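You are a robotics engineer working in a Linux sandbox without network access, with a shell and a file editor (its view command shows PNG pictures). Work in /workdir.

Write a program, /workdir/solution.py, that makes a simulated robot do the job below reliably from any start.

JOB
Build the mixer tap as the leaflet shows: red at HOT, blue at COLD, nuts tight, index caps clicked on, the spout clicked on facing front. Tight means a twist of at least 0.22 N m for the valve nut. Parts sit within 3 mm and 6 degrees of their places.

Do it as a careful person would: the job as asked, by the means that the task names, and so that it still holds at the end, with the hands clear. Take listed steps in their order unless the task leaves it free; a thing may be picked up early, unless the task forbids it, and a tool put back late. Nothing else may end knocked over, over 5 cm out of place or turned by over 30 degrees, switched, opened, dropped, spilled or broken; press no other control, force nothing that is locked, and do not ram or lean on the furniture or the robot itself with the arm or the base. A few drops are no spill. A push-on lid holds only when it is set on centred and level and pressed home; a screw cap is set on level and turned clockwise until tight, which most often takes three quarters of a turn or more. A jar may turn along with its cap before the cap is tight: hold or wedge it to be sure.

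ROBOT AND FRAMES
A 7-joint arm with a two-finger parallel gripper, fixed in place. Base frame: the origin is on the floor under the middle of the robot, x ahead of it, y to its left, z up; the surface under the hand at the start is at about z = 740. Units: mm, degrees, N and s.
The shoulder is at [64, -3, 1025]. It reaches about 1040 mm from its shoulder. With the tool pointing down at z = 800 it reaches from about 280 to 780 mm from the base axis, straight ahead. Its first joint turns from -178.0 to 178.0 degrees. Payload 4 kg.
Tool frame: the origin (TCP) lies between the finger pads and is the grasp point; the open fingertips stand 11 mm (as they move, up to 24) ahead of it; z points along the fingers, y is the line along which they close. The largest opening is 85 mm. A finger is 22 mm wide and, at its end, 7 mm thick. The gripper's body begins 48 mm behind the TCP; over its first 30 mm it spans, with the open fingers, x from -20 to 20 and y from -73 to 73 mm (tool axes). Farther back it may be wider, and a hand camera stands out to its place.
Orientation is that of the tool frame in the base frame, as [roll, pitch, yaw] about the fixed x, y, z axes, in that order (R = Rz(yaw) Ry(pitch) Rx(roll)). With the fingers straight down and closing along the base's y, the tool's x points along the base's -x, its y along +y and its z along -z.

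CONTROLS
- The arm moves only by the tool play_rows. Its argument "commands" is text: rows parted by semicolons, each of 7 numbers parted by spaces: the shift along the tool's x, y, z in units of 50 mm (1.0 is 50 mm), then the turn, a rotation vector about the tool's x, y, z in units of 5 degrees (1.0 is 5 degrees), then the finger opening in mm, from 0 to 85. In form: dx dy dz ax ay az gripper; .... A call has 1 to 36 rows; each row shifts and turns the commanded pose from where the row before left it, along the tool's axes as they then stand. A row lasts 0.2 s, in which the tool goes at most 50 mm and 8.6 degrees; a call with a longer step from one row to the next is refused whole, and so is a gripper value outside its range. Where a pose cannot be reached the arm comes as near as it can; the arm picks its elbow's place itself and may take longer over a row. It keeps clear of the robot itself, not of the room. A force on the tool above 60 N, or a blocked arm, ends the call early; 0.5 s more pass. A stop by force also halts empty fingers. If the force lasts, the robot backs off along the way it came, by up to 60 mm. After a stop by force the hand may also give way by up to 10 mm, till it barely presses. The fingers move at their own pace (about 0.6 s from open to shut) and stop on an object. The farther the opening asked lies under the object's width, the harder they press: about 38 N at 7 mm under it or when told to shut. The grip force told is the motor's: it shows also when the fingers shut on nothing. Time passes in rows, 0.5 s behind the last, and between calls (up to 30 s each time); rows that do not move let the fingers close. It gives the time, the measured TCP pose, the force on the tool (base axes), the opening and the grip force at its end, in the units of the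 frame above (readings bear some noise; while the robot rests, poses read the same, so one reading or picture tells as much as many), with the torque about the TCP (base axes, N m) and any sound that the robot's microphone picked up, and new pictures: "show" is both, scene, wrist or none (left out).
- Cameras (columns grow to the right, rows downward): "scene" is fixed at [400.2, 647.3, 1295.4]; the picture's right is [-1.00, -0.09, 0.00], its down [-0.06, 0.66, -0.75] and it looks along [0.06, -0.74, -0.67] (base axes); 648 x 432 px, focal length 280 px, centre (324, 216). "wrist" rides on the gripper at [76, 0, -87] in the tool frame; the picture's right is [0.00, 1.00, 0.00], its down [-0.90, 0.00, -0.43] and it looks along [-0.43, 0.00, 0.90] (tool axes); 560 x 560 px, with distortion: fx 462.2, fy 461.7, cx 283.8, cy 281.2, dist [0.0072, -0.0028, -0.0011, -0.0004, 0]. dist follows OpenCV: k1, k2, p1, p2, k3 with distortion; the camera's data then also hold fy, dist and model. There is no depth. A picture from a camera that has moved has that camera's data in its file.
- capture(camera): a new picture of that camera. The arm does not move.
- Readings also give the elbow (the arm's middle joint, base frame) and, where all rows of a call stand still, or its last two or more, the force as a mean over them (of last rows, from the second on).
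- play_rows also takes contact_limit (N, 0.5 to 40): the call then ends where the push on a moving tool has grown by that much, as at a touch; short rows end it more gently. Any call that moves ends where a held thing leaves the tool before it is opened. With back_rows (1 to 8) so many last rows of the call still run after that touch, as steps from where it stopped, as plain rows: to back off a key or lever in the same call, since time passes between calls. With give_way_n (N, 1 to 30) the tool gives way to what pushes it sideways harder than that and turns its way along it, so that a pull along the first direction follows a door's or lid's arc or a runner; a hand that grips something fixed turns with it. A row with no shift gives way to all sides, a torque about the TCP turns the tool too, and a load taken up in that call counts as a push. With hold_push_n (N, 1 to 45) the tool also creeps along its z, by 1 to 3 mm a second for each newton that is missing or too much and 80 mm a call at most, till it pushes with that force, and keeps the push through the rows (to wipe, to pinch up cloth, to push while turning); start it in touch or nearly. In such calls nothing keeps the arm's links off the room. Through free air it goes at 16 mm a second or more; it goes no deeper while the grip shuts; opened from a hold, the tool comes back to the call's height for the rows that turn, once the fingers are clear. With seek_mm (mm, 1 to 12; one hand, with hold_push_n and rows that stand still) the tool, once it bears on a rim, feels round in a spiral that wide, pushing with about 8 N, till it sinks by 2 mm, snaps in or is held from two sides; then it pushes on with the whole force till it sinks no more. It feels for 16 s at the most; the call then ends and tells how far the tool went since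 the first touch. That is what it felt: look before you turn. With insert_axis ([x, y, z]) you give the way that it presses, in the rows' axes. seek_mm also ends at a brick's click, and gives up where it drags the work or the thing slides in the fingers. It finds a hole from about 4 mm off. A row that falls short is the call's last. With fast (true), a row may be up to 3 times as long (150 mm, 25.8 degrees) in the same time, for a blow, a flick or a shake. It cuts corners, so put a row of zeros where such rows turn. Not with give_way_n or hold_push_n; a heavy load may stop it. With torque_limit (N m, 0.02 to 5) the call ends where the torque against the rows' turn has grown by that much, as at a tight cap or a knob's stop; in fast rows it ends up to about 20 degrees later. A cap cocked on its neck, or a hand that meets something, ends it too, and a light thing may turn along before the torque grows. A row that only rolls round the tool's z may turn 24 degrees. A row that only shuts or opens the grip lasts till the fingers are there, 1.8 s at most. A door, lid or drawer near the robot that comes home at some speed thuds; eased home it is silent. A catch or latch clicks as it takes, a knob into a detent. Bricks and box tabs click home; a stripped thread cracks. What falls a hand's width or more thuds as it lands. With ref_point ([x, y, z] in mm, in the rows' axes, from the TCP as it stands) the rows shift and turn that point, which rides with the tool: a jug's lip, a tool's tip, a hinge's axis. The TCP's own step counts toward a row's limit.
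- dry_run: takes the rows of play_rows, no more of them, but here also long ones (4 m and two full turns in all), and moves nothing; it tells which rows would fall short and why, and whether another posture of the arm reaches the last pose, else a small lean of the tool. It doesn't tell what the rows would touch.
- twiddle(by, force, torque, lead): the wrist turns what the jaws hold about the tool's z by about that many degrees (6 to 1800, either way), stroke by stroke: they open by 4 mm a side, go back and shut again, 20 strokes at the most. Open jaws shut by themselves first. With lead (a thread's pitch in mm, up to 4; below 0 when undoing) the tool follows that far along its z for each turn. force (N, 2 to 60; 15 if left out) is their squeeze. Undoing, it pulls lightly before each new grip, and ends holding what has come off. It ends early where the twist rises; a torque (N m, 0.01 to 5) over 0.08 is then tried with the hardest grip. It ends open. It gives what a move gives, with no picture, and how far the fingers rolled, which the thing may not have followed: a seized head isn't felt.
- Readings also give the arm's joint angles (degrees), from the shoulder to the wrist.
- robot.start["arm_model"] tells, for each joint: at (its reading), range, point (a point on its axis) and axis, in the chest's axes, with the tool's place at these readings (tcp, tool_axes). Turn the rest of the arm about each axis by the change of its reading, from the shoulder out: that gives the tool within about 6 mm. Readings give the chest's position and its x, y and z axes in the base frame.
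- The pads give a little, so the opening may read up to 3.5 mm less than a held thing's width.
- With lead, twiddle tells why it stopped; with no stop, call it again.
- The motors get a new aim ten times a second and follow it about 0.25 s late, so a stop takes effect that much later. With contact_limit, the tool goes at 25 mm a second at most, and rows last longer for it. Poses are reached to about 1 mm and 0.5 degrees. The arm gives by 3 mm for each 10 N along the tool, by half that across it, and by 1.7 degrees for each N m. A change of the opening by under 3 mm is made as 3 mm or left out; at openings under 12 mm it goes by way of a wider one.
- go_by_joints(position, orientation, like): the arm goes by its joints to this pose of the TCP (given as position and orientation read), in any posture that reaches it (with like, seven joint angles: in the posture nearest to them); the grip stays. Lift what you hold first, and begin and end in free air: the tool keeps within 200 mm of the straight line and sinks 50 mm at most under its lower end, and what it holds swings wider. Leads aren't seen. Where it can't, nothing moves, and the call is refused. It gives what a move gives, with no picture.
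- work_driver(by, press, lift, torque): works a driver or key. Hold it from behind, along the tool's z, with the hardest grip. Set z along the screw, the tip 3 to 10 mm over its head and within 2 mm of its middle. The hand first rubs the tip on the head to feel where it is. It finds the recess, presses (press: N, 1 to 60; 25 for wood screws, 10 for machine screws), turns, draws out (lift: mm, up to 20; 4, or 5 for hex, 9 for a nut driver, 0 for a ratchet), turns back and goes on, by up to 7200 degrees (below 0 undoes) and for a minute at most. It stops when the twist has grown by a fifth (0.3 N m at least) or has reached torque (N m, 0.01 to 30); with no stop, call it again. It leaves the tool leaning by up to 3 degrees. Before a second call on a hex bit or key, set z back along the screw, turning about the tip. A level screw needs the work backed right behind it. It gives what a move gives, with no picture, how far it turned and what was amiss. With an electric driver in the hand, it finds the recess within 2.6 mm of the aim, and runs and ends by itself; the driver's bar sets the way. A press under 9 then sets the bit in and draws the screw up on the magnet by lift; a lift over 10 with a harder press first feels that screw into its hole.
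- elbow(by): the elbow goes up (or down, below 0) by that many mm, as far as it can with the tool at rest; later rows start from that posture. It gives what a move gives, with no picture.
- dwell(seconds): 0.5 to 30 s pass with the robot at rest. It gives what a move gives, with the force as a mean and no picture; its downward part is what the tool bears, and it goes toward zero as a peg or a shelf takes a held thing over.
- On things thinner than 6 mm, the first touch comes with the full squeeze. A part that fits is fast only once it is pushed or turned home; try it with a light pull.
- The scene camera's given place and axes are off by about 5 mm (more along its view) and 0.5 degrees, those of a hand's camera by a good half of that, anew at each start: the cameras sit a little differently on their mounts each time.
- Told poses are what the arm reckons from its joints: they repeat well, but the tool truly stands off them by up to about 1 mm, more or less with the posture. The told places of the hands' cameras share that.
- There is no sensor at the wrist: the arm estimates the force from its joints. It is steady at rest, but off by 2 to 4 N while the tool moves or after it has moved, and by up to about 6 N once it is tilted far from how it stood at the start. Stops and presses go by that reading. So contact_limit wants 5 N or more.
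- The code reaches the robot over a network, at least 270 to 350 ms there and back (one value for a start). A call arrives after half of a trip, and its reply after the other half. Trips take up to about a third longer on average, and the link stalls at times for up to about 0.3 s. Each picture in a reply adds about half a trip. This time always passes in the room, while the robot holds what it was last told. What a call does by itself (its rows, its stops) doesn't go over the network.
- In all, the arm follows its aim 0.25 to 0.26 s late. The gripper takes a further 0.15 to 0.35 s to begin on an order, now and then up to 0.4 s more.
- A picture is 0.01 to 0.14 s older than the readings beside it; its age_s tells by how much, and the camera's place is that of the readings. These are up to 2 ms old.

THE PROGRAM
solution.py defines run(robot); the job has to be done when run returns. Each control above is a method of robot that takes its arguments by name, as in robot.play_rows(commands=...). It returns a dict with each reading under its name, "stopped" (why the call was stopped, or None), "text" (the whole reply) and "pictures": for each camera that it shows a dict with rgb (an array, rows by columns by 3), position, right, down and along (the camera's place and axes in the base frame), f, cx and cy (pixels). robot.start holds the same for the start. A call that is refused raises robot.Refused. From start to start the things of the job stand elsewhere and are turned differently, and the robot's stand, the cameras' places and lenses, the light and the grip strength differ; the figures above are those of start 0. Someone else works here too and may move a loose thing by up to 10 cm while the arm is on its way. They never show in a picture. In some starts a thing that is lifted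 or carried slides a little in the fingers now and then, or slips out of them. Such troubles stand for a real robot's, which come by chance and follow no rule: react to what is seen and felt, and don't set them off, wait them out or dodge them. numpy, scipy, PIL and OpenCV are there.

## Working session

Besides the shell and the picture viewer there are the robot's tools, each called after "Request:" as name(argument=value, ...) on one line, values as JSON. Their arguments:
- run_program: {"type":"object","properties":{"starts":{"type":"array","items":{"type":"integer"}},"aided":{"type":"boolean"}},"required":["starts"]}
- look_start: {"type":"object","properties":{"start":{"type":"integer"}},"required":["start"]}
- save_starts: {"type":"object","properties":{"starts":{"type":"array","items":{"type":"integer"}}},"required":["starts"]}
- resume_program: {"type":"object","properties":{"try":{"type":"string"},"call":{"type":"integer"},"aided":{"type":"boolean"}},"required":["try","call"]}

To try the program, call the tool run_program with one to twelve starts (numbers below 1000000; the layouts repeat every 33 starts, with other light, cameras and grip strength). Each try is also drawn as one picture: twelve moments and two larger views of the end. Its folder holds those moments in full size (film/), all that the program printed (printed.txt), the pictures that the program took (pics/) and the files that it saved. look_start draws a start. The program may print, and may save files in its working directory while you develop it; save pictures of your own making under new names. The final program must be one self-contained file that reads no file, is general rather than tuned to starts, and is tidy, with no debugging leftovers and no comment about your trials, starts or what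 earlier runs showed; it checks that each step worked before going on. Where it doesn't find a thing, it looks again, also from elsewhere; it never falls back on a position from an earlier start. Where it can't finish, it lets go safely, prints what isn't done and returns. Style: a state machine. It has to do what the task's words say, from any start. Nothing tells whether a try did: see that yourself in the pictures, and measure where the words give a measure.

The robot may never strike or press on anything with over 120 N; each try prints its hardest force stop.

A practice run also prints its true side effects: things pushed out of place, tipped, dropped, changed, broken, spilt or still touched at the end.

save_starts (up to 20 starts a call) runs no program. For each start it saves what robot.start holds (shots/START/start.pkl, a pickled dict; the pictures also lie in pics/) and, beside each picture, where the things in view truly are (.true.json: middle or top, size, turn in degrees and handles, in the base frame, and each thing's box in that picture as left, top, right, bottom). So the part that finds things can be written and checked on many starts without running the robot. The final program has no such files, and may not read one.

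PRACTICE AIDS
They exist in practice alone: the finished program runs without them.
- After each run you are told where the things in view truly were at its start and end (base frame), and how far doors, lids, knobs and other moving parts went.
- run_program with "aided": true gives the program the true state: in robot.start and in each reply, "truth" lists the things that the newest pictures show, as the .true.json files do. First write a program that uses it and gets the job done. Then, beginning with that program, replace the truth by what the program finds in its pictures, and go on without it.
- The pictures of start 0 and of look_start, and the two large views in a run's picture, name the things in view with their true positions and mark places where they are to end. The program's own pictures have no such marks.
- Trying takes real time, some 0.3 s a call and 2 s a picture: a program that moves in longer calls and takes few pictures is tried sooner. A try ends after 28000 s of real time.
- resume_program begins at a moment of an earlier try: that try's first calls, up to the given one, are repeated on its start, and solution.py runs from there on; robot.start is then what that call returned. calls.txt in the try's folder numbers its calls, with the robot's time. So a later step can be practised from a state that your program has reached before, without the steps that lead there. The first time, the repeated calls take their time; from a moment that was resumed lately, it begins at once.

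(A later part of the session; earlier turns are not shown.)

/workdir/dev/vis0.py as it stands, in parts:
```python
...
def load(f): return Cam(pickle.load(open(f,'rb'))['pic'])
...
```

```bash
mkdir -p /workdir/src; cd /workdir/src; cat > 10_head.py <<'E'
"""Builds the mixer tap in the leaflet's order.

The hand camera finds the tap's plate, is calibrated on it and then finds every part.
A state machine takes the parts one by one through find, grasp, carry, fit and check.
Units are mm, degrees, N and N m; poses are (position, rotation matrix) in the base frame.
"""
from dataclasses import dataclass, field

import cv2
import numpy as np
from scipy import ndimage
from scipy.optimize import least_squares
from scipy.spatial.transform import Rotation

BENCH = 740.0
UP = np.array([0.0, 0.0, 1.0])


# ---------------------------------------------------------------- geometry

def wrap(angle, period=360.0):
    return (angle + period / 2) % period - period / 2


def turn(vector):
    """Rotation matrix of a rotation vector in degrees."""
    return cv2.Rodrigues(np.radians(np.asarray(vector, float)))[0]


def turn_vector(matrix):
    return Rotation.from_matrix(matrix).as_rotvec(degrees=True)


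def about_z(angle):
    return turn([0, 0, angle])


def about_y(angle):
    return turn([0, angle, 0])


def bearing(vector):
    return float(np.degrees(np.arctan2(vector[1], vector[0])))


def unit(vector):
    return vector / np.linalg.norm(vector, axis=-1, keepdims=True)


def at_height(point, z):
    return np.array([point[0], point[1], z], float)


def apart(a, b):
    """Level distance between two points."""
    return float(np.hypot(a[0] - b[0], a[1] - b[1]))


def attitude(heading, lean=0.0):
    """Fingers down and the camera towards `heading`; the fingertips lean that way too."""
    return about_z(heading) @ about_y(-lean) @ np.diag([1.0, -1.0, -1.0])


def line(start, end, step, angle_step=6.0):
    """Poses from one pose (left out) straight to another, in steps no longer than given."""
    shift, spin = end[0] - start[0], turn_vector(start[1].T @ end[1])
    n = int(np.ceil(max(np.linalg.norm(shift) / step, np.linalg.norm(spin) / angle_step, 1)))
    return [(start[0] + shift * k / n, start[1] @ turn(spin * k / n)) for k in range(1, n + 1)]


E
cat > 30_arm.py <<'E'
# ---------------------------------------------------------------- the arm and the hand

CAMERA_AT = np.array([76.0, 0.0, -87.0])
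CAMERA_LEAN = 25.4
PAD_WIDTH = 22.0


def fingertip(gap):
    """How far the fingertips stand ahead of the TCP; they swing on an arc as they open."""
    return 24.4 - 57 + np.sqrt(57 ** 2 - (max(gap - 10, 0) / 2) ** 2)


def hand_spheres(gap):
    """The fingers, gripper, camera and wrist as spheres (x, y, z, radius) in the tool frame."""
    half, tip = gap / 2, fingertip(gap)
    chain = np.array([[half + 3.5, tip - 3.5, 3.5], [half + 7, tip - 30, 7],
                      [half + 16, tip - 48, 12], [62, -62, 11], [40, -85, 14]])
    links = np.vstack([np.linspace(a, b, 4, endpoint=False) for a, b in zip(chain, chain[1:])])
    spheres = [(x, side * y, z, r) for y, z, r in links for side in (-1, 1) for x in (-7.5, 7.5)]
    spheres += [(0, y, -68, 21) for y in (-20, 0, 20)]
    spheres += [(0, 0, -110, 40)] + [(0, 0, z, 48) for z in range(-145, -320, -32)]
    spheres += [(82, 0, -99, 20), (55, 0, -108, 12), (-48, 0, -105, 22)]
    spheres += [(58, y, -152, 18) for y in (-32, 0, 32)]
    return np.array(spheres, float)


class Kinematics:
    """The arm as a shoulder, an elbow and a wrist: enough to judge reach and to choose postures."""

    def __init__(self, start):
        model = start["arm_model"]
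        axes, origin = np.array(start["chest axes"]), np.array(start["chest position"])
        points = np.array(model["point"] + [model["tcp"]]) @ axes + origin
        self.shoulder = at_height(points[0], points[1][2])
        self.upper, self.fore, self.hand = (np.linalg.norm(points[b] - points[a])
                                            for a, b in ((1, 3), (3, 5), (5, 7)))
        self.limits = np.array(model["range"]) + np.outer([8, 8, 8, 12, 8, 6, 22], [1, -1])

    def azimuth(self, point):
        return bearing(np.asarray(point)[:2] - self.shoulder[:2])

    def joints(self, pose):
        """Joint angles with the elbow up, or None where the pose is not comfortably reached."""
        wrist = pose[0] - self.hand * pose[1][:, 2] - self.shoulder
        span = np.linalg.norm(wrist)
        bend = (span ** 2 - self.upper ** 2 - self.fore ** 2) / (2 * self.upper * self.fore)
        if abs(bend) >= 1:
            return None
        q4 = np.arccos(bend)
        q2 = np.arccos(wrist[2] / span) - np.arctan2(self.fore * np.sin(q4), self.upper + self.fore * bend)
        q1, q2, q4 = bearing(wrist), np.degrees(q2), np.degrees(q4)
        m = (about_z(q1) @ about_y(q2 + q4)).T @ pose[1] @ about_z(180)
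        q5 = -wrap(bearing(m[:, 2]), 180)
        m = about_z(q5) @ m
        q6 = np.degrees(np.arctan2(m[0, 2], m[2, 2]))
        q7 = -bearing((about_y(-q6) @ m)[:, 0])
        q = np.array([q1, q2, 0.0, q4, q5, q6, q7])
        return q if np.all((q > self.limits[:, 0]) & (q < self.limits[:, 1])) else None

    def pose(self, q):
        upper = about_z(q[0]) @ about_y(q[1])
        fore = upper @ about_z(-q[2]) @ about_y(q[3])
        tool = fore @ about_z(-q[4]) @ about_y(q[5]) @ about_z(180 - q[6])
        return self.shoulder + self.upper * upper[:, 2] + self.fore * fore[:, 2] + self.hand * tool[:, 2], tool

    def swing(self, start, q0, end, q1):
        """The poses passed when the joints go evenly from one posture to another."""
        off0, off1 = start[0] - self.pose(q0)[0], end[0] - self.pose(q1)[0]
        n = int(max(np.abs(q1 - q0).max() / 6, np.linalg.norm(end[0] - start[0]) / 12, 2))
        poses = []
        for t in np.linspace(0, 1, n + 1):
            position, rotation = self.pose(q0 + t * (q1 - q0))
            poses.append((position + (1 - t) * off0 + t * off1, rotation))
        return poses

    def raised(self, pose, height):
        """The pose at a greater height, leaning outwards as far as the reach demands."""
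        position = at_height(pose[0], max(height, pose[0][2]))
        axis = about_z(self.azimuth(position)) @ [0, -1, 0]
        for lean in range(0, 31, 3):
            candidate = position, turn(lean * axis) @ pose[1]
            if self.joints(candidate) is not None:
                return candidate
        return None


def clearance(poses, spheres, columns):
    """Least gap between spheres that ride on the tool and upright columns (x, y, radius, foot, top)."""
    centres = np.concatenate([spheres[:, :3] @ r.T + p for p, r in poses])
    radii = np.tile(spheres[:, 3], len(poses))
    low = centres[:, 2] - radii < columns[:, 4].max() + 40
    centres, radii = centres[low], radii[low]
    if not len(centres):
        return 40.0
    margin = columns[:, 2:3] + 90
    near = np.all((columns[:, :2] > centres[:, :2].min(0) - margin)
                  & (columns[:, :2] < centres[:, :2].max(0) + margin), axis=1)
    x, y, radius, foot, top = columns[near].T
    level = np.hypot(centres[:, 0:1] - x, centres[:, 1:2] - y) - radius
    upright = np.maximum(centres[:, 2:3] - top, foot - centres[:, 2:3])
    gaps = np.hypot(np.maximum(level, 0), np.maximum(upright, 0)) - radii[:, None]
    return float(gaps.min(initial=40.0))


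class Dropped(Exception):
    """The held part has left the fingers."""


class Trouble(Exception):
    """A step did not go as planned; the message says how."""


class Hand:
    """Moves the robot. Rows are relative, so it keeps track of the commanded pose."""

    def __init__(self, robot):
        self.robot = robot
        self.reading = robot.start
        self.aim = self.pose
        self.opening = 85.0
        self.snapped = False

    @property
    def pose(self):
        rotation = Rotation.from_euler("xyz", self.reading["orientation"], degrees=True)
        return np.array(self.reading["position"], float), rotation.as_matrix()

    @property
    def joints(self):
        return np.array(self.reading["joint angles"], float)

    @property
    def gap(self):
        return self.reading["finger_gap"]

    @property
    def force(self):
        return np.array(self.reading.get("mean force", self.reading["ft_force"]), float)

    def take(self, reply):
        """Notes a reply and returns why the call stopped, if it did."""
        self.reading = reply
        self.snapped |= "snap" in reply["text"] or "click" in reply["text"]
        stopped = reply["stopped"]
        if stopped:
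            self.aim = self.pose
            if "left the tool" in stopped:
                raise Dropped()
        return stopped

    def play(self, poses, **options):
        """Goes through the poses, one a row. Returns why it stopped early, or None."""
        for first in range(0, len(poses), 36):
            rows = []
            for position, rotation in poses[first:first + 36]:
                p, r = self.aim
                row = [*(r.T @ (position - p) / 50), *(turn_vector(r.T @ rotation) / 5), self.opening]
                rows.append(" ".join(f"{value:.5f}" for value in row))
                self.aim = position, rotation
            stopped = self.take(self.robot.play_rows(commands=";".join(rows), **options))
            if stopped:
                return stopped
        return None

    def move(self, pose, step=20.0, rest=1, **options):
        return self.play(line(self.aim, pose, step) + [pose] * rest, **options)

    def shift(self, offset, step=20.0, rest=1, **options):
        return self.move((self.aim[0] + offset, self.aim[1]), step, rest, **options)

    def grip(self, opening):
        self.opening = float(np.clip(opening, 0, 85))
        self.play([self.aim] * 2)

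    def settle(self):
        """At rest in free air: counts further moves from where the tool really is."""
        self.aim = self.pose

    def go_by_joints(self, pose, joints):
        angles = Rotation.from_matrix(pose[1]).as_euler("xyz", degrees=True)
        reply = self.robot.go_by_joints(position=pose[0].tolist(), orientation=angles.tolist(),
                                        like=joints.tolist())
        self.aim = pose
        return self.take(reply)


E
cd ..; cat > dev/collect.py <<'E'
import pickle,time
def run(robot):
    h=Hand(robot); k=Kinematics(robot.start); shots=[]
    T={}
    for t in robot.start['truth']: T[(t['name'],tuple(t['centre']))]=t
    sp=[t for t in T.values() if 'neck' in t['name']][0]
    yaw=wrap(sp['yaw']-180); F=about_z(yaw); B=at_height(sp['centre'],BENCH)+F@[-125,66,0]
    def go(pose):
        q=k.joints(pose)
        try: s=h.go_by_joints(pose,q)
        except robot.Refused as e: print('REFUSED',e); return False
        print(h.reading['time'],np.round(h.pose[0]-pose[0],1),np.round(h.joints-q,0),s); h.play([h.aim]); return True
    def view(target,dist,heading=None,lean0=CAMERA_LEAN):
        for lean in np.arange(lean0,70,3):
            R=attitude(k.azimuth(target) if heading is None else heading,lean)
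            along=R@about_y(-CAMERA_LEAN)@UP
            pose=(target-dist*along-R@CAMERA_AT,R)
            if k.joints(pose) is not None: return pose
    def snap(tag):
        r=robot.capture(camera='wrist'); shots.append(dict(tag=tag,pic=r['pictures']['wrist'],pose=h.pose,truth=r['truth'],gap=h.gap))
    az=k.azimuth(h.pose[0])
    go(view(k.shoulder*[1,1,0]+about_z(az)@[520,0,BENCH],450)); snap('first')
    for x,y in ((-130,330),(-130,0),(-130,-330),(150,-330),(150,0),(150,330)):
        if go(view(B+F@[x,y,0],450)): snap('survey')
    go(view(B+F@[60,0,0],450))
    go(view(B+F@[60,-30,30],340,None,45)); snap('stand')
    for hd,lean,x,y,d in ((0,20,-15,0,260),(90,0,0,90,190),(135,0,0,90,190),(90,0,0,0,200),(-90,0,0,0,200),(-135,0,0,-90,190),(-90,0,0,-90,190)):
        if go(view(B+F@[x,y,70],d,yaw+hd,lean)): snap('body')
    pickle.dump(dict(B=B,yaw=yaw,shots=shots,T=list(T.values())),open('data.pkl','wb'))
E
cat src/10_head.py src/30_arm.py dev/collect.py > solution.py
```

```text
(no output)
```

Request:
run_program(starts=[1,6], aided=true)

```text
start 1: the program crashed; ended at 42 s after 23 calls; force stops 0; side effects: none; picture: runs/014_start1/film.png
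truly, at the start (base frame, mm): red valve middle [698.0, 138.0, 771.0], turned 172.0 degrees; valve shroud middle [591.0, 397.0, 753.0], turned 133.0 degrees; cross handle middle [458.0, 226.0, 750.0], turned -1.0 degrees; blue valve middle [388.0, -235.0, 771.0], turned 62.0 degrees; valve shroud middle [405.0, 38.0, 753.0], turned -45.0 degrees; cross handle middle [793.0, -145.0, 750.0], turned -162.0 degrees; bearing ring middle [679.0, 302.0, 744.0], turned -103.0 degrees; spout collar middle [571.0, -317.0, 747.0], turned -82.0 degrees; valve nut middle [534.0, 228.0, 748.0], turned -67.0 degrees; red index cap middle [394.0, 218.0, 747.0], turned -73.0 degrees; valve nut middle [549.0, -179.0, 748.0], turned -113.0 degrees; blue index cap middle [473.0, -167.0, 747.0], turned 98.0 degrees; swan neck spout middle [675.0, -46.0, 838.0], turned 180.0 degrees
truly, at the end (base frame, mm): red valve middle [698.0, 138.0, 771.0], turned 172.0 degrees; valve shroud middle [591.0, 397.0, 753.0], turned 133.0 degrees; cross handle middle [458.0, 226.0, 750.0], turned -1.0 degrees; blue valve middle [388.0, -235.0, 771.0], turned 62.0 degrees; valve shroud middle [405.0, 38.0, 753.0], turned -45.0 degrees; cross handle middle [793.0, -145.0, 750.0], turned -162.0 degrees; bearing ring middle [679.0, 302.0, 744.0], turned -103.0 degrees; spout collar middle [571.0, -317.0, 747.0], turned -82.0 degrees; valve nut middle [534.0, 228.0, 748.0], turned -67.0 degrees; red index cap middle [394.0, 218.0, 747.0], turned -73.0 degrees; valve nut middle [549.0, -179.0, 748.0], turned -113.0 degrees; blue index cap middle [473.0, -167.0, 747.0], turned 98.0 degrees; swan neck spout middle [675.0, -46.0, 838.0], turned 180.0 degrees; leaflet middle [841.0, 220.0, 873.0], turned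 -91.0 degrees
7.9 [-0.3 -0.5 -0.3] [ 1. -0.  2.  0. -1. -0.  1.] None
12.9 [-0.1 -0.1  0.4] [-3.  0. -3. -0.  0.  0. -0.] None
17.4 [0.2 0.2 0.5] [ 0.  0.  0. -0.  0.  0.  0.] None
22.0 [-0.2 -0.7 -0. ] [ 8. -0.  8.  0. -0.  0.  1.] None
26.8 [ 0.  -0.3 -0.6] [-0.  0.  0. -0. -0.  0.  0.] None
30.9 [0.2 0.4 0.5] [ 0. -0.  0.  0. -0. -0. -0.] None
35.6 [ 0.7 -1.   0.9] [-0.  0. -0. -0.  0.  0. -0.] None
40.8 [-0.5 -0.3  0.4] [ 1. -0.  2.  0. -0. -0.  1.] None
Traceback (most recent call last):
  File "solution.py", line 282, in run
    go(view(B+F@[60,-30,30],340,None,45)); snap('stand')
    ~~^^^^^^^^^^^^^^^^^^^^^^^^^^^^^^^^^^^
  File "solution.py", line 265, in go
    q=k.joints(pose)
  File "solution.py", line 114, in joints
    wrist = pose[0] - self.hand * pose[1][:, 2] - self.shoulder
            ~~~~^^^
TypeError: 'NoneType' object is not subscriptable

start 6: the program ran to its end; ended at 86 s after 47 calls; force stops 0; side effects: none; picture: runs/014_start6/film.png
truly, at the start (base frame, mm): red valve middle [279.0, -645.0, 771.0], turned -46.0 degrees; valve shroud middle [223.0, -446.0, 753.0], turned 120.0 degrees; cross handle middle [48.0, -428.0, 750.0], turned 14.0 degrees; blue valve middle [24.0, -339.0, 771.0], turned 94.0 degrees; valve shroud middle [-25.0, -779.0, 753.0], turned 53.0 degrees; cross handle middle [-146.0, -723.0, 750.0], turned -157.0 degrees; bearing ring middle [474.0, -688.0, 744.0], turned 171.0 degrees; spout collar middle [-255.0, -513.0, 747.0], turned -58.0 degrees; valve nut middle [331.0, -493.0, 748.0], turned 5.0 degrees; red index cap middle [394.0, -438.0, 747.0], turned 117.0 degrees; valve nut middle [-88.0, -461.0, 748.0], turned -163.0 degrees; blue index cap middle [-155.0, -525.0, 747.0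], turned 160.0 degrees; swan neck spout middle [54.0, -675.0, 838.0], turned 90.0 degrees
truly, at the end (base frame, mm): red valve middle [279.0, -645.0, 771.0], turned -46.0 degrees; valve shroud middle [223.0, -446.0, 753.0], turned 120.0 degrees; cross handle middle [48.0, -428.0, 750.0], turned 14.0 degrees; blue valve middle [24.0, -339.0, 771.0], turned 94.0 degrees; valve shroud middle [-25.0, -779.0, 753.0], turned 53.0 degrees; cross handle middle [-146.0, -723.0, 750.0], turned -157.0 degrees; bearing ring middle [474.0, -688.0, 744.0], turned 171.0 degrees; valve nut middle [331.0, -493.0, 748.0], turned 5.0 degrees; red index cap middle [394.0, -438.0, 747.0], turned 117.0 degrees; valve nut middle [-88.0, -461.0, 748.0], turned -163.0 degrees; swan neck spout middle [54.0, -675.0, 838.0], turned 90.0 degrees; leaflet middle [280.0, -850.0, 873.0], turned -176.0 degrees
5.9 [ 0.5 -0.4  0.4] [ 0.  0.  0. -0. -0.  0. -0.] None
9.9 [ 0.7  0.3 -0.6] [-1.  0. -1. -0.  0.  0. -0.] None
14.2 [-0.5  0.3  0.3] [ 1. -0.  1.  0. -0. -0.  1.] None
18.6 [-0.9  0.1  0.4] [ 4.  0.  5. -0. -1.  0.  1.] None
23.6 [ 0.2 -0.4 -0.7] [ 1. -0.  2.  0. -2. -0.  1.] None
27.5 [ 0.4  0.3 -0.1] [ 1. -0.  1.  0. -1. -0.  0.] None
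31.9 [ 0.2  0.1 -0. ] [-0. -0. -1.  0.  1. -0. -1.] None
37.1 [-0.  -0.1  0.6] [ 1. -0.  1.  0. -1. -0.  1.] None
42.1 [-0.1  0.4 -0.1] [-2.  0. -2.  0. -2. -0.  2.] None
46.9 [-0.3 -0.9  0.1] [ 1.  0.  1.  0. -1. -0.  1.] None
53.8 [0.1 0.4 0.3] [-1.  0. -1. -0.  1.  0. -0.] None
58.7 [ 0.  -0.5  0.2] [-1.  0. -2. -0.  1.  0. -1.] None
63.1 [-0.6 -0.2 -0.3] [-0.  0.  0. -0. -0. -0.  1.] None
74.6 [-0.2  0.2 -0.3] [ 1. -0.  3.  0. -2. -0.  2.] None
79.2 [0.3 0.6 0.1] [ 2. -0.  4.  0. -3. -0.  2.] None
84.2 [-0.   0.2  0.1] [ 1.  0.  1. -0. -1.  0.  1.] None
```

```bash
ls /workdir/runs | tail -3
```

```text
013_start0
014_start1
014_start6
```

```bash
cd /workdir; ls; ls src dev runs; cat src/10_head.py; cat src/30_arm.py
```

```text
dev
pics
runs
shots
solution.py
src
start0
view
dev:
collect.py
lib0.py
lib1.py
m1.py
mont.py
pr.sh
sheet.py
vis0.py

runs:
002_start1
004_start0
005_start0
006_start0
007_start0
008_start0
009_start0
010_start0
011_start0
012_start0
013_start0
014_start1
014_start6

src:
10_head.py
30_arm.py
"""Builds the mixer tap in the leaflet's order.

The hand camera finds the tap's plate, is calibrated on it and then finds every part.
A state machine takes the parts one by one through find, grasp, carry, fit and check.
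Units are mm, degrees, N and N m; poses are (position, rotation matrix) in the base frame.
"""
from dataclasses import dataclass, field

import cv2
import numpy as np
from scipy import ndimage
from scipy.optimize import least_squares
from scipy.spatial.transform import Rotation

BENCH = 740.0
UP = np.array([0.0, 0.0, 1.0])


# ---------------------------------------------------------------- geometry

def wrap(angle, period=360.0):
    return (angle + period / 2) % period - period / 2


def turn(vector):
    """Rotation matrix of a rotation vector in degrees."""
    return cv2.Rodrigues(np.radians(np.asarray(vector, float)))[0]


def turn_vector(matrix):
    return Rotation.from_matrix(matrix).as_rotvec(degrees=True)


def about_z(angle):
    return turn([0, 0, angle])


def about_y(angle):
    return turn([0, angle, 0])


def bearing(vector):
    return float(np.degrees(np.arctan2(vector[1], vector[0])))


def unit(vector):
    return vector / np.linalg.norm(vector, axis=-1, keepdims=True)


def at_height(point, z):
    return np.array([point[0], point[1], z], float)


def apart(a, b):
    """Level distance between two points."""
    return float(np.hypot(a[0] - b[0], a[1] - b[1]))


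def attitude(heading, lean=0.0):
    """Fingers down and the camera towards `heading`; the fingertips lean that way too."""
    return about_z(heading) @ about_y(-lean) @ np.diag([1.0, -1.0, -1.0])


def line(start, end, step, angle_step=6.0):
    """Poses from one pose (left out) straight to another, in steps no longer than given."""
    shift, spin = end[0] - start[0], turn_vector(start[1].T @ end[1])
    n = int(np.ceil(max(np.linalg.norm(shift) / step, np.linalg.norm(spin) / angle_step, 1)))
    return [(start[0] + shift * k / n, start[1] @ turn(spin * k / n)) for k in range(1, n + 1)]


# ---------------------------------------------------------------- the arm and the hand

CAMERA_AT = np.array([76.0, 0.0, -87.0])
CAMERA_LEAN = 25.4
PAD_WIDTH = 22.0


def fingertip(gap):
    """How far the fingertips stand ahead of the TCP; they swing on an arc as they open."""
    return 24.4 - 57 + np.sqrt(57 ** 2 - (max(gap - 10, 0) / 2) ** 2)


def hand_spheres(gap):
    """The fingers, gripper, camera and wrist as spheres (x, y, z, radius) in the tool frame."""
    half, tip = gap / 2, fingertip(gap)
    chain = np.array([[half + 3.5, tip - 3.5, 3.5], [half + 7, tip - 30, 7],
                      [half + 16, tip - 48, 12], [62, -62, 11], [40, -85, 14]])
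    links = np.vstack([np.linspace(a, b, 4, endpoint=False) for a, b in zip(chain, chain[1:])])
    spheres = [(x, side * y, z, r) for y, z, r in links for side in (-1, 1) for x in (-7.5, 7.5)]
    spheres += [(0, y, -68, 21) for y in (-20, 0, 20)]
    spheres += [(0, 0, -110, 40)] + [(0, 0, z, 48) for z in range(-145, -320, -32)]
    spheres += [(82, 0, -99, 20), (55, 0, -108, 12), (-48, 0, -105, 22)]
    spheres += [(58, y, -152, 18) for y in (-32, 0, 32)]
    return np.array(spheres, float)


class Kinematics:
    """The arm as a shoulder, an elbow and a wrist: enough to judge reach and to choose postures."""

    def __init__(self, start):
        model = start["arm_model"]
        axes, origin = np.array(start["chest axes"]), np.array(start["chest position"])
        points = np.array(model["point"] + [model["tcp"]]) @ axes + origin
        self.shoulder = at_height(points[0], points[1][2])
        self.upper, self.fore, self.hand = (np.linalg.norm(points[b] - points[a])
                                            for a, b in ((1, 3), (3, 5), (5, 7)))
        self.limits = np.array(model["range"]) + np.outer([8, 8, 8, 12, 8, 6, 22], [1, -1])

    def azimuth(self, point):
        return bearing(np.asarray(point)[:2] - self.shoulder[:2])

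    def joints(self, pose):
        """Joint angles with the elbow up, or None where the pose is not comfortably reached."""
        wrist = pose[0] - self.hand * pose[1][:, 2] - self.shoulder
        span = np.linalg.norm(wrist)
        bend = (span ** 2 - self.upper ** 2 - self.fore ** 2) / (2 * self.upper * self.fore)
        if abs(bend) >= 1:
            return None
        q4 = np.arccos(bend)
        q2 = np.arccos(wrist[2] / span) - np.arctan2(self.fore * np.sin(q4), self.upper + self.fore * bend)
        q1, q2, q4 = bearing(wrist), np.degrees(q2), np.degrees(q4)
        m = (about_z(q1) @ about_y(q2 + q4)).T @ pose[1] @ about_z(180)
        q5 = -wrap(bearing(m[:, 2]), 180)
        m = about_z(q5) @ m
        q6 = np.degrees(np.arctan2(m[0, 2], m[2, 2]))
        q7 = -bearing((about_y(-q6) @ m)[:, 0])
        q = np.array([q1, q2, 0.0, q4, q5, q6, q7])
        return q if np.all((q > self.limits[:, 0]) & (q < self.limits[:, 1])) else None

    def pose(self, q):
        upper = about_z(q[0]) @ about_y(q[1])
        fore = upper @ about_z(-q[2]) @ about_y(q[3])
        tool = fore @ about_z(-q[4]) @ about_y(q[5]) @ about_z(180 - q[6])
        return self.shoulder + self.upper * upper[:, 2] + self.fore * fore[:, 2] + self.hand * tool[:, 2], tool

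    def swing(self, start, q0, end, q1):
        """The poses passed when the joints go evenly from one posture to another."""
        off0, off1 = start[0] - self.pose(q0)[0], end[0] - self.pose(q1)[0]
        n = int(max(np.abs(q1 - q0).max() / 6, np.linalg.norm(end[0] - start[0]) / 12, 2))
        poses = []
        for t in np.linspace(0, 1, n + 1):
            position, rotation = self.pose(q0 + t * (q1 - q0))
            poses.append((position + (1 - t) * off0 + t * off1, rotation))
        return poses

    def raised(self, pose, height):
        """The pose at a greater height, leaning outwards as far as the reach demands."""
        position = at_height(pose[0], max(height, pose[0][2]))
        axis = about_z(self.azimuth(position)) @ [0, -1, 0]
        for lean in range(0, 31, 3):
            candidate = position, turn(lean * axis) @ pose[1]
            if self.joints(candidate) is not None:
                return candidate
        return None


def clearance(poses, spheres, columns):
    """Least gap between spheres that ride on the tool and upright columns (x, y, radius, foot, top)."""
    centres = np.concatenate([spheres[:, :3] @ r.T + p for p, r in poses])
    radii = np.tile(spheres[:, 3], len(poses))
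    low = centres[:, 2] - radii < columns[:, 4].max() + 40
    centres, radii = centres[low], radii[low]
    if not len(centres):
        return 40.0
    margin = columns[:, 2:3] + 90
    near = np.all((columns[:, :2] > centres[:, :2].min(0) - margin)
                  & (columns[:, :2] < centres[:, :2].max(0) + margin), axis=1)
    x, y, radius, foot, top = columns[near].T
    level = np.hypot(centres[:, 0:1] - x, centres[:, 1:2] - y) - radius
    upright = np.maximum(centres[:, 2:3] - top, foot - centres[:, 2:3])
    gaps = np.hypot(np.maximum(level, 0), np.maximum(upright, 0)) - radii[:, None]
    return float(gaps.min(initial=40.0))


class Dropped(Exception):
    """The held part has left the fingers."""


class Trouble(Exception):
    """A step did not go as planned; the message says how."""


class Hand:
    """Moves the robot. Rows are relative, so it keeps track of the commanded pose."""

    def __init__(self, robot):
        self.robot = robot
        self.reading = robot.start
        self.aim = self.pose
        self.opening = 85.0
        self.snapped = False

    @property
    def pose(self):
        rotation = Rotation.from_euler("xyz", self.reading["orientation"], degrees=True)
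        return np.array(self.reading["position"], float), rotation.as_matrix()

    @property
    def joints(self):
        return np.array(self.reading["joint angles"], float)

    @property
    def gap(self):
        return self.reading["finger_gap"]

    @property
    def force(self):
        return np.array(self.reading.get("mean force", self.reading["ft_force"]), float)

    def take(self, reply):
        """Notes a reply and returns why the call stopped, if it did."""
        self.reading = reply
        self.snapped |= "snap" in reply["text"] or "click" in reply["text"]
        stopped = reply["stopped"]
        if stopped:
            self.aim = self.pose
            if "left the tool" in stopped:
                raise Dropped()
        return stopped

    def play(self, poses, **options):
        """Goes through the poses, one a row. Returns why it stopped early, or None."""
        for first in range(0, len(poses), 36):
            rows = []
            for position, rotation in poses[first:first + 36]:
                p, r = self.aim
                row = [*(r.T @ (position - p) / 50), *(turn_vector(r.T @ rotation) / 5), self.opening]
                rows.append(" ".join(f"{value:.5f}" for value in row))
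                self.aim = position, rotation
            stopped = self.take(self.robot.play_rows(commands=";".join(rows), **options))
            if stopped:
                return stopped
        return None

    def move(self, pose, step=20.0, rest=1, **options):
        return self.play(line(self.aim, pose, step) + [pose] * rest, **options)

    def shift(self, offset, step=20.0, rest=1, **options):
        return self.move((self.aim[0] + offset, self.aim[1]), step, rest, **options)

    def grip(self, opening):
        self.opening = float(np.clip(opening, 0, 85))
        self.play([self.aim] * 2)

    def settle(self):
        """At rest in free air: counts further moves from where the tool really is."""
        self.aim = self.pose

    def go_by_joints(self, pose, joints):
        angles = Rotation.from_matrix(pose[1]).as_euler("xyz", degrees=True)
        reply = self.robot.go_by_joints(position=pose[0].tolist(), orientation=angles.tolist(),
                                        like=joints.tolist())
        self.aim = pose
        return self.take(reply)
```

```bash
cd /workdir; cat dev/collect.py; cat dev/vis0.py; cat dev/mont.py; cat dev/pr.sh
```

```text
import pickle,time
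def run(robot):
    h=Hand(robot); k=Kinematics(robot.start); shots=[]
    T={}
    for t in robot.start['truth']: T[(t['name'],tuple(t['centre']))]=t
    sp=[t for t in T.values() if 'neck' in t['name']][0]
    yaw=wrap(sp['yaw']-180); F=about_z(yaw); B=at_height(sp['centre'],BENCH)+F@[-125,66,0]
    def go(pose):
        q=k.joints(pose)
        try: s=h.go_by_joints(pose,q)
        except robot.Refused as e: print('REFUSED',e); return False
        print(h.reading['time'],np.round(h.pose[0]-pose[0],1),np.round(h.joints-q,0),s); h.play([h.aim]); return True
    def view(target,dist,heading=None,lean0=CAMERA_LEAN):
        for lean in np.arange(lean0,70,3):
            R=attitude(k.azimuth(target) if heading is None else heading,lean)
            along=R@about_y(-CAMERA_LEAN)@UP
            pose=(target-dist*along-R@CAMERA_AT,R)
            if k.joints(pose) is not None: return pose
    def snap(tag):
        r=robot.capture(camera='wrist'); shots.append(dict(tag=tag,pic=r['pictures']['wrist'],pose=h.pose,truth=r['truth'],gap=h.gap))
    az=k.azimuth(h.pose[0])
    go(view(k.shoulder*[1,1,0]+about_z(az)@[520,0,BENCH],450)); snap('first')
    for x,y in ((-130,330),(-130,0),(-130,-330),(150,-330),(150,0),(150,330)):
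        if go(view(B+F@[x,y,0],450)): snap('survey')
    go(view(B+F@[60,0,0],450))
    go(view(B+F@[60,-30,30],340,None,45)); snap('stand')
    for hd,lean,x,y,d in ((0,20,-15,0,260),(90,0,0,90,190),(135,0,0,90,190),(90,0,0,0,200),(-90,0,0,0,200),(-135,0,0,-90,190),(-90,0,0,-90,190)):
        if go(view(B+F@[x,y,70],d,yaw+hd,lean)): snap('body')
    pickle.dump(dict(B=B,yaw=yaw,shots=shots,T=list(T.values())),open('data.pkl','wb'))
import numpy as np, cv2, pickle
from scipy.optimize import least_squares
from scipy.ndimage import map_coordinates
class Cam:
    def __init__(s,pic):
        s.pos=np.array(pic['position'],float); M=np.array([pic['right'],pic['down'],pic['along']],float)
        u,_,v=np.linalg.svd(M); s.M=u@v
        s.f=pic['f']; s.fy=pic.get('fy',s.f); s.cx=pic['cx']; s.cy=pic['cy']; s.d=np.array(pic.get('dist',np.zeros(5)))
        s.rgb=pic['rgb']
    def proj(s,P):
        q=(np.asarray(P,float)-s.pos)@s.M.T; x=q[...,0]/q[...,2]; y=q[...,1]/q[...,2]; r2=x*x+y*y
        k1,k2,p1,p2,k3=s.d; g=1+r2*(k1+r2*(k2+r2*k3))
        return np.stack([s.f*(x*g+2*p1*x*y+p2*(r2+2*x*x))+s.cx, s.fy*(y*g+p1*(r2+2*y*y)+2*p2*x*y)+s.cy],-1)
    def ray(s,uv):
        K=np.array([[s.f,0,s.cx],[0,s.fy,s.cy],[0,0,1]])
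        n=cv2.undistortPoints(np.array(uv,float).reshape(-1,1,2),K,s.d).reshape(-1,2)
        return np.c_[n,np.ones(len(n))]@s.M
    def at_z(s,uv,z):
        d=s.ray(uv); return s.pos+d*((z-s.pos[2])/d[:,2])[:,None]
def load(f): return Cam(pickle.load(open(f,'rb'))['pic'])
def plane(c,o,ex,ey,w,h,res):
    a=(np.arange(int(w/res))*res-w/2); b=(np.arange(int(h/res))*res-h/2)
    P=np.array(o)+a[None,:,None]*np.array(ex)+b[:,None,None]*np.array(ey)
    uv=c.proj(P).astype(np.float32)
    return cv2.remap(c.rgb,uv[...,0],uv[...,1],cv2.INTER_CUBIC)
def circ(x,y,z,r,n=72):
    a=np.linspace(0,2*np.pi,n,endpoint=False); return np.c_[x+r*np.cos(a),y+r*np.sin(a),z+0*a]
def edges(c,P,w):
    uv=c.proj(P); t=np.roll(uv,-1,0)-np.roll(uv,1,0); n=np.c_[t[:,1],-t[:,0]]; n/=np.linalg.norm(n,axis=1)[:,None]
    s=np.arange(-w-1,w+1.01,.25); Q=uv[:,None]+s[None,:,None]*n[:,None]
    im=np.sqrt(cv2.GaussianBlur(c.rgb.astype(np.float32),(0,0),.7))
    v=cv2.remap(im,Q[...,0].astype(np.float32),Q[...,1].astype(np.float32),cv2.INTER_CUBIC)
    g=np.linalg.norm(v[:,8:]-v[:,:-8],axis=2); k=g.argmax(1); return uv+s[4:-4][k][:,None]*n,n,g.max(1)
def fit(cams,p,free=(0,1,2,3),ws=(5,3,2,2)):
    p=np.array(p,float); free=list(free)
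    for w in ws:
        E=[edges(c,circ(*p),w) for c in cams]
        def res(x):
            q=p.copy(); q[free]=x
            return np.concatenate([((c.proj(circ(*q))-e)*n).sum(1)*np.minimum(g/1.,1) for c,(e,n,g) in zip(cams,E)])
        r=least_squares(res,p[free],loss='cauchy',f_scale=.5); p[free]=r.x
    return p.round(2),np.median(abs(r.fun)).round(2)
import sys,pickle,cv2,numpy as np
def mont(files,out,n=3,scale=1.0,crop=None,rot=False):
    ims=[]
    for f in files:
        if f.endswith('.pkl'): im=pickle.load(open(f,'rb'))['pic']['rgb'][:,:,::-1].copy()
        else: im=cv2.imread(f)
        if crop: im=im[crop[1]:crop[3],crop[0]:crop[2]]
        if rot: im=cv2.rotate(im,cv2.ROTATE_180)
        im=cv2.resize(im,None,fx=scale,fy=scale,interpolation=cv2.INTER_CUBIC if scale>1 else cv2.INTER_AREA)
        cv2.putText(im,f.split('/')[-1][:-4],(5,20),0,0.6,(0,255,255),2)
        ims.append(im)
    while len(ims)%n: ims.append(ims[0]*0)
    cv2.imwrite(out,np.vstack([np.hstack(ims[k:k+n]) for k in range(0,len(ims),n)]))
cat runs/$1*/printed.txt | sed 's/mean force: \[[^]]*\]//; s/the force on the tool changed by as much as was asked; the commanded pose now lies on the row.s line, as far along as the tool got/TOUCH/' | cut -c1-${2:-220}
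```

```bash
cd /workdir; ls runs/014_start6 runs/014_start6/pics | head -60; cat runs/014_start6/printed.txt; cat > /tmp/a.py <<'E'
import pickle,cv2,numpy as np
d=pickle.load(open('runs/014_start6/data.pkl','rb'))
ims=[s['pic']['rgb'][:,:,::-1] for s in d['shots']]
print([s['tag'] for s in d['shots']])
ims=[cv2.resize(i,(420,420),interpolation=cv2.INTER_AREA) for i in ims]
while len(ims)%4: ims.append(ims[0]*0)
cv2.imwrite('view/m.png',np.vstack([np.hstack(ims[k:k+4]) for k in range(0,len(ims),4)]))
for t in d['T']: print(t)
E
python3 /tmp/a.py
```

```text
runs/014_start6:
calls.txt
data.pkl
film
film.png
pics
printed.txt
solution.py

runs/014_start6/pics:
000_scene.json
000_scene.png
000_wrist.json
000_wrist.png
004_wrist.json
004_wrist.png
008_wrist.json
008_wrist.png
011_wrist.json
011_wrist.png
015_wrist.json
015_wrist.png
019_wrist.json
019_wrist.png
022_wrist.json
022_wrist.png
026_wrist.json
026_wrist.png
033_wrist.json
033_wrist.png
037_wrist.json
037_wrist.png
041_wrist.json
041_wrist.png
045_wrist.json
045_wrist.png
048_wrist.json
048_wrist.png
052_wrist.json
052_wrist.png
056_wrist.json
056_wrist.png
059_wrist.json
059_wrist.png
5.9 [ 0.5 -0.4  0.4] [ 0.  0.  0. -0. -0.  0. -0.] None
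9.9 [ 0.7  0.3 -0.6] [-1.  0. -1. -0.  0.  0. -0.] None
14.2 [-0.5  0.3  0.3] [ 1. -0.  1.  0. -0. -0.  1.] None
18.6 [-0.9  0.1  0.4] [ 4.  0.  5. -0. -1.  0.  1.] None
23.6 [ 0.2 -0.4 -0.7] [ 1. -0.  2.  0. -2. -0.  1.] None
27.5 [ 0.4  0.3 -0.1] [ 1. -0.  1.  0. -1. -0.  0.] None
31.9 [ 0.2  0.1 -0. ] [-0. -0. -1.  0.  1. -0. -1.] None
37.1 [-0.  -0.1  0.6] [ 1. -0.  1.  0. -1. -0.  1.] None
42.1 [-0.1  0.4 -0.1] [-2.  0. -2.  0. -2. -0.  2.] None
46.9 [-0.3 -0.9  0.1] [ 1.  0.  1.  0. -1. -0.  1.] None
53.8 [0.1 0.4 0.3] [-1.  0. -1. -0.  1.  0. -0.] None
58.7 [ 0.  -0.5  0.2] [-1.  0. -2. -0.  1.  0. -1.] None
63.1 [-0.6 -0.2 -0.3] [-0.  0.  0. -0. -0. -0.  1.] None
74.6 [-0.2  0.2 -0.3] [ 1. -0.  3.  0. -2. -0.  2.] None
79.2 [0.3 0.6 0.1] [ 2. -0.  4.  0. -3. -0.  2.] None
84.2 [-0.   0.2  0.1] [ 1.  0.  1. -0. -1.  0.  1.] None
['first', 'survey', 'survey', 'survey', 'survey', 'survey', 'survey', 'stand', 'body', 'body', 'body', 'body', 'body', 'body', 'body']
{'name': 'red valve', 'centre': [279.0, -645.0, 771.0], 'size': [22.0, 22.0, 62.0], 'yaw': -46.0, 'tilt': 0, 'foot_top_z': [740.0, 802.0]}
{'name': 'valve shroud', 'centre': [223.0, -446.0, 753.0], 'size': [50.0, 50.0, 26.0], 'yaw': 120.0, 'tilt': 0, 'foot_top_z': [740.0, 766.0]}
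{'name': 'cross handle', 'centre': [48.0, -428.0, 750.0], 'size': [58.0, 58.0, 21.0], 'yaw': 14.0, 'tilt': 0, 'foot_top_z': [740.0, 761.0]}
{'name': 'blue valve', 'centre': [24.0, -339.0, 771.0], 'size': [22.0, 22.0, 62.0], 'yaw': 94.0, 'tilt': 0, 'foot_top_z': [740.0, 802.0]}
{'name': 'valve shroud', 'centre': [-25.0, -779.0, 753.0], 'size': [50.0, 50.0, 26.0], 'yaw': 53.0, 'tilt': 0, 'foot_top_z': [740.0, 766.0]}
{'name': 'cross handle', 'centre': [-146.0, -723.0, 750.0], 'size': [58.0, 58.0, 21.0], 'yaw': -157.0, 'tilt': 0, 'foot_top_z': [740.0, 761.0]}
{'name': 'bearing ring', 'centre': [474.0, -688.0, 744.0], 'size': [35.0, 35.0, 9.0], 'yaw': 171.0, 'tilt': 0, 'foot_top_z': [740.0, 749.0]}
{'name': 'spout collar', 'centre': [-255.0, -513.0, 747.0], 'size': [44.0, 44.0, 14.0], 'yaw': -58.0, 'tilt': 0, 'foot_top_z': [740.0, 754.0]}
{'name': 'valve nut', 'centre': [331.0, -493.0, 748.0], 'size': [41.0, 41.0, 16.0], 'yaw': 5.0, 'tilt': 0, 'foot_top_z': [740.0, 756.0]}
{'name': 'red index cap', 'centre': [394.0, -438.0, 747.0], 'size': [19.0, 19.0, 14.0], 'yaw': 117.0, 'tilt': 0, 'foot_top_z': [740.0, 754.0]}
{'name': 'valve nut', 'centre': [-88.0, -461.0, 748.0], 'size': [41.0, 41.0, 16.0], 'yaw': -163.0, 'tilt': 0, 'foot_top_z': [740.0, 756.0]}
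{'name': 'blue index cap', 'centre': [-155.0, -525.0, 747.0], 'size': [19.0, 19.0, 14.0], 'yaw': 160.0, 'tilt': 0, 'foot_top_z': [740.0, 754.0]}
{'name': 'swan neck spout', 'centre': [54.0, -675.0, 838.0], 'size': [29.0, 147.0, 172.0], 'yaw': 90.0, 'tilt': 0, 'foot_top_z': [752.0, 924.0]}
```

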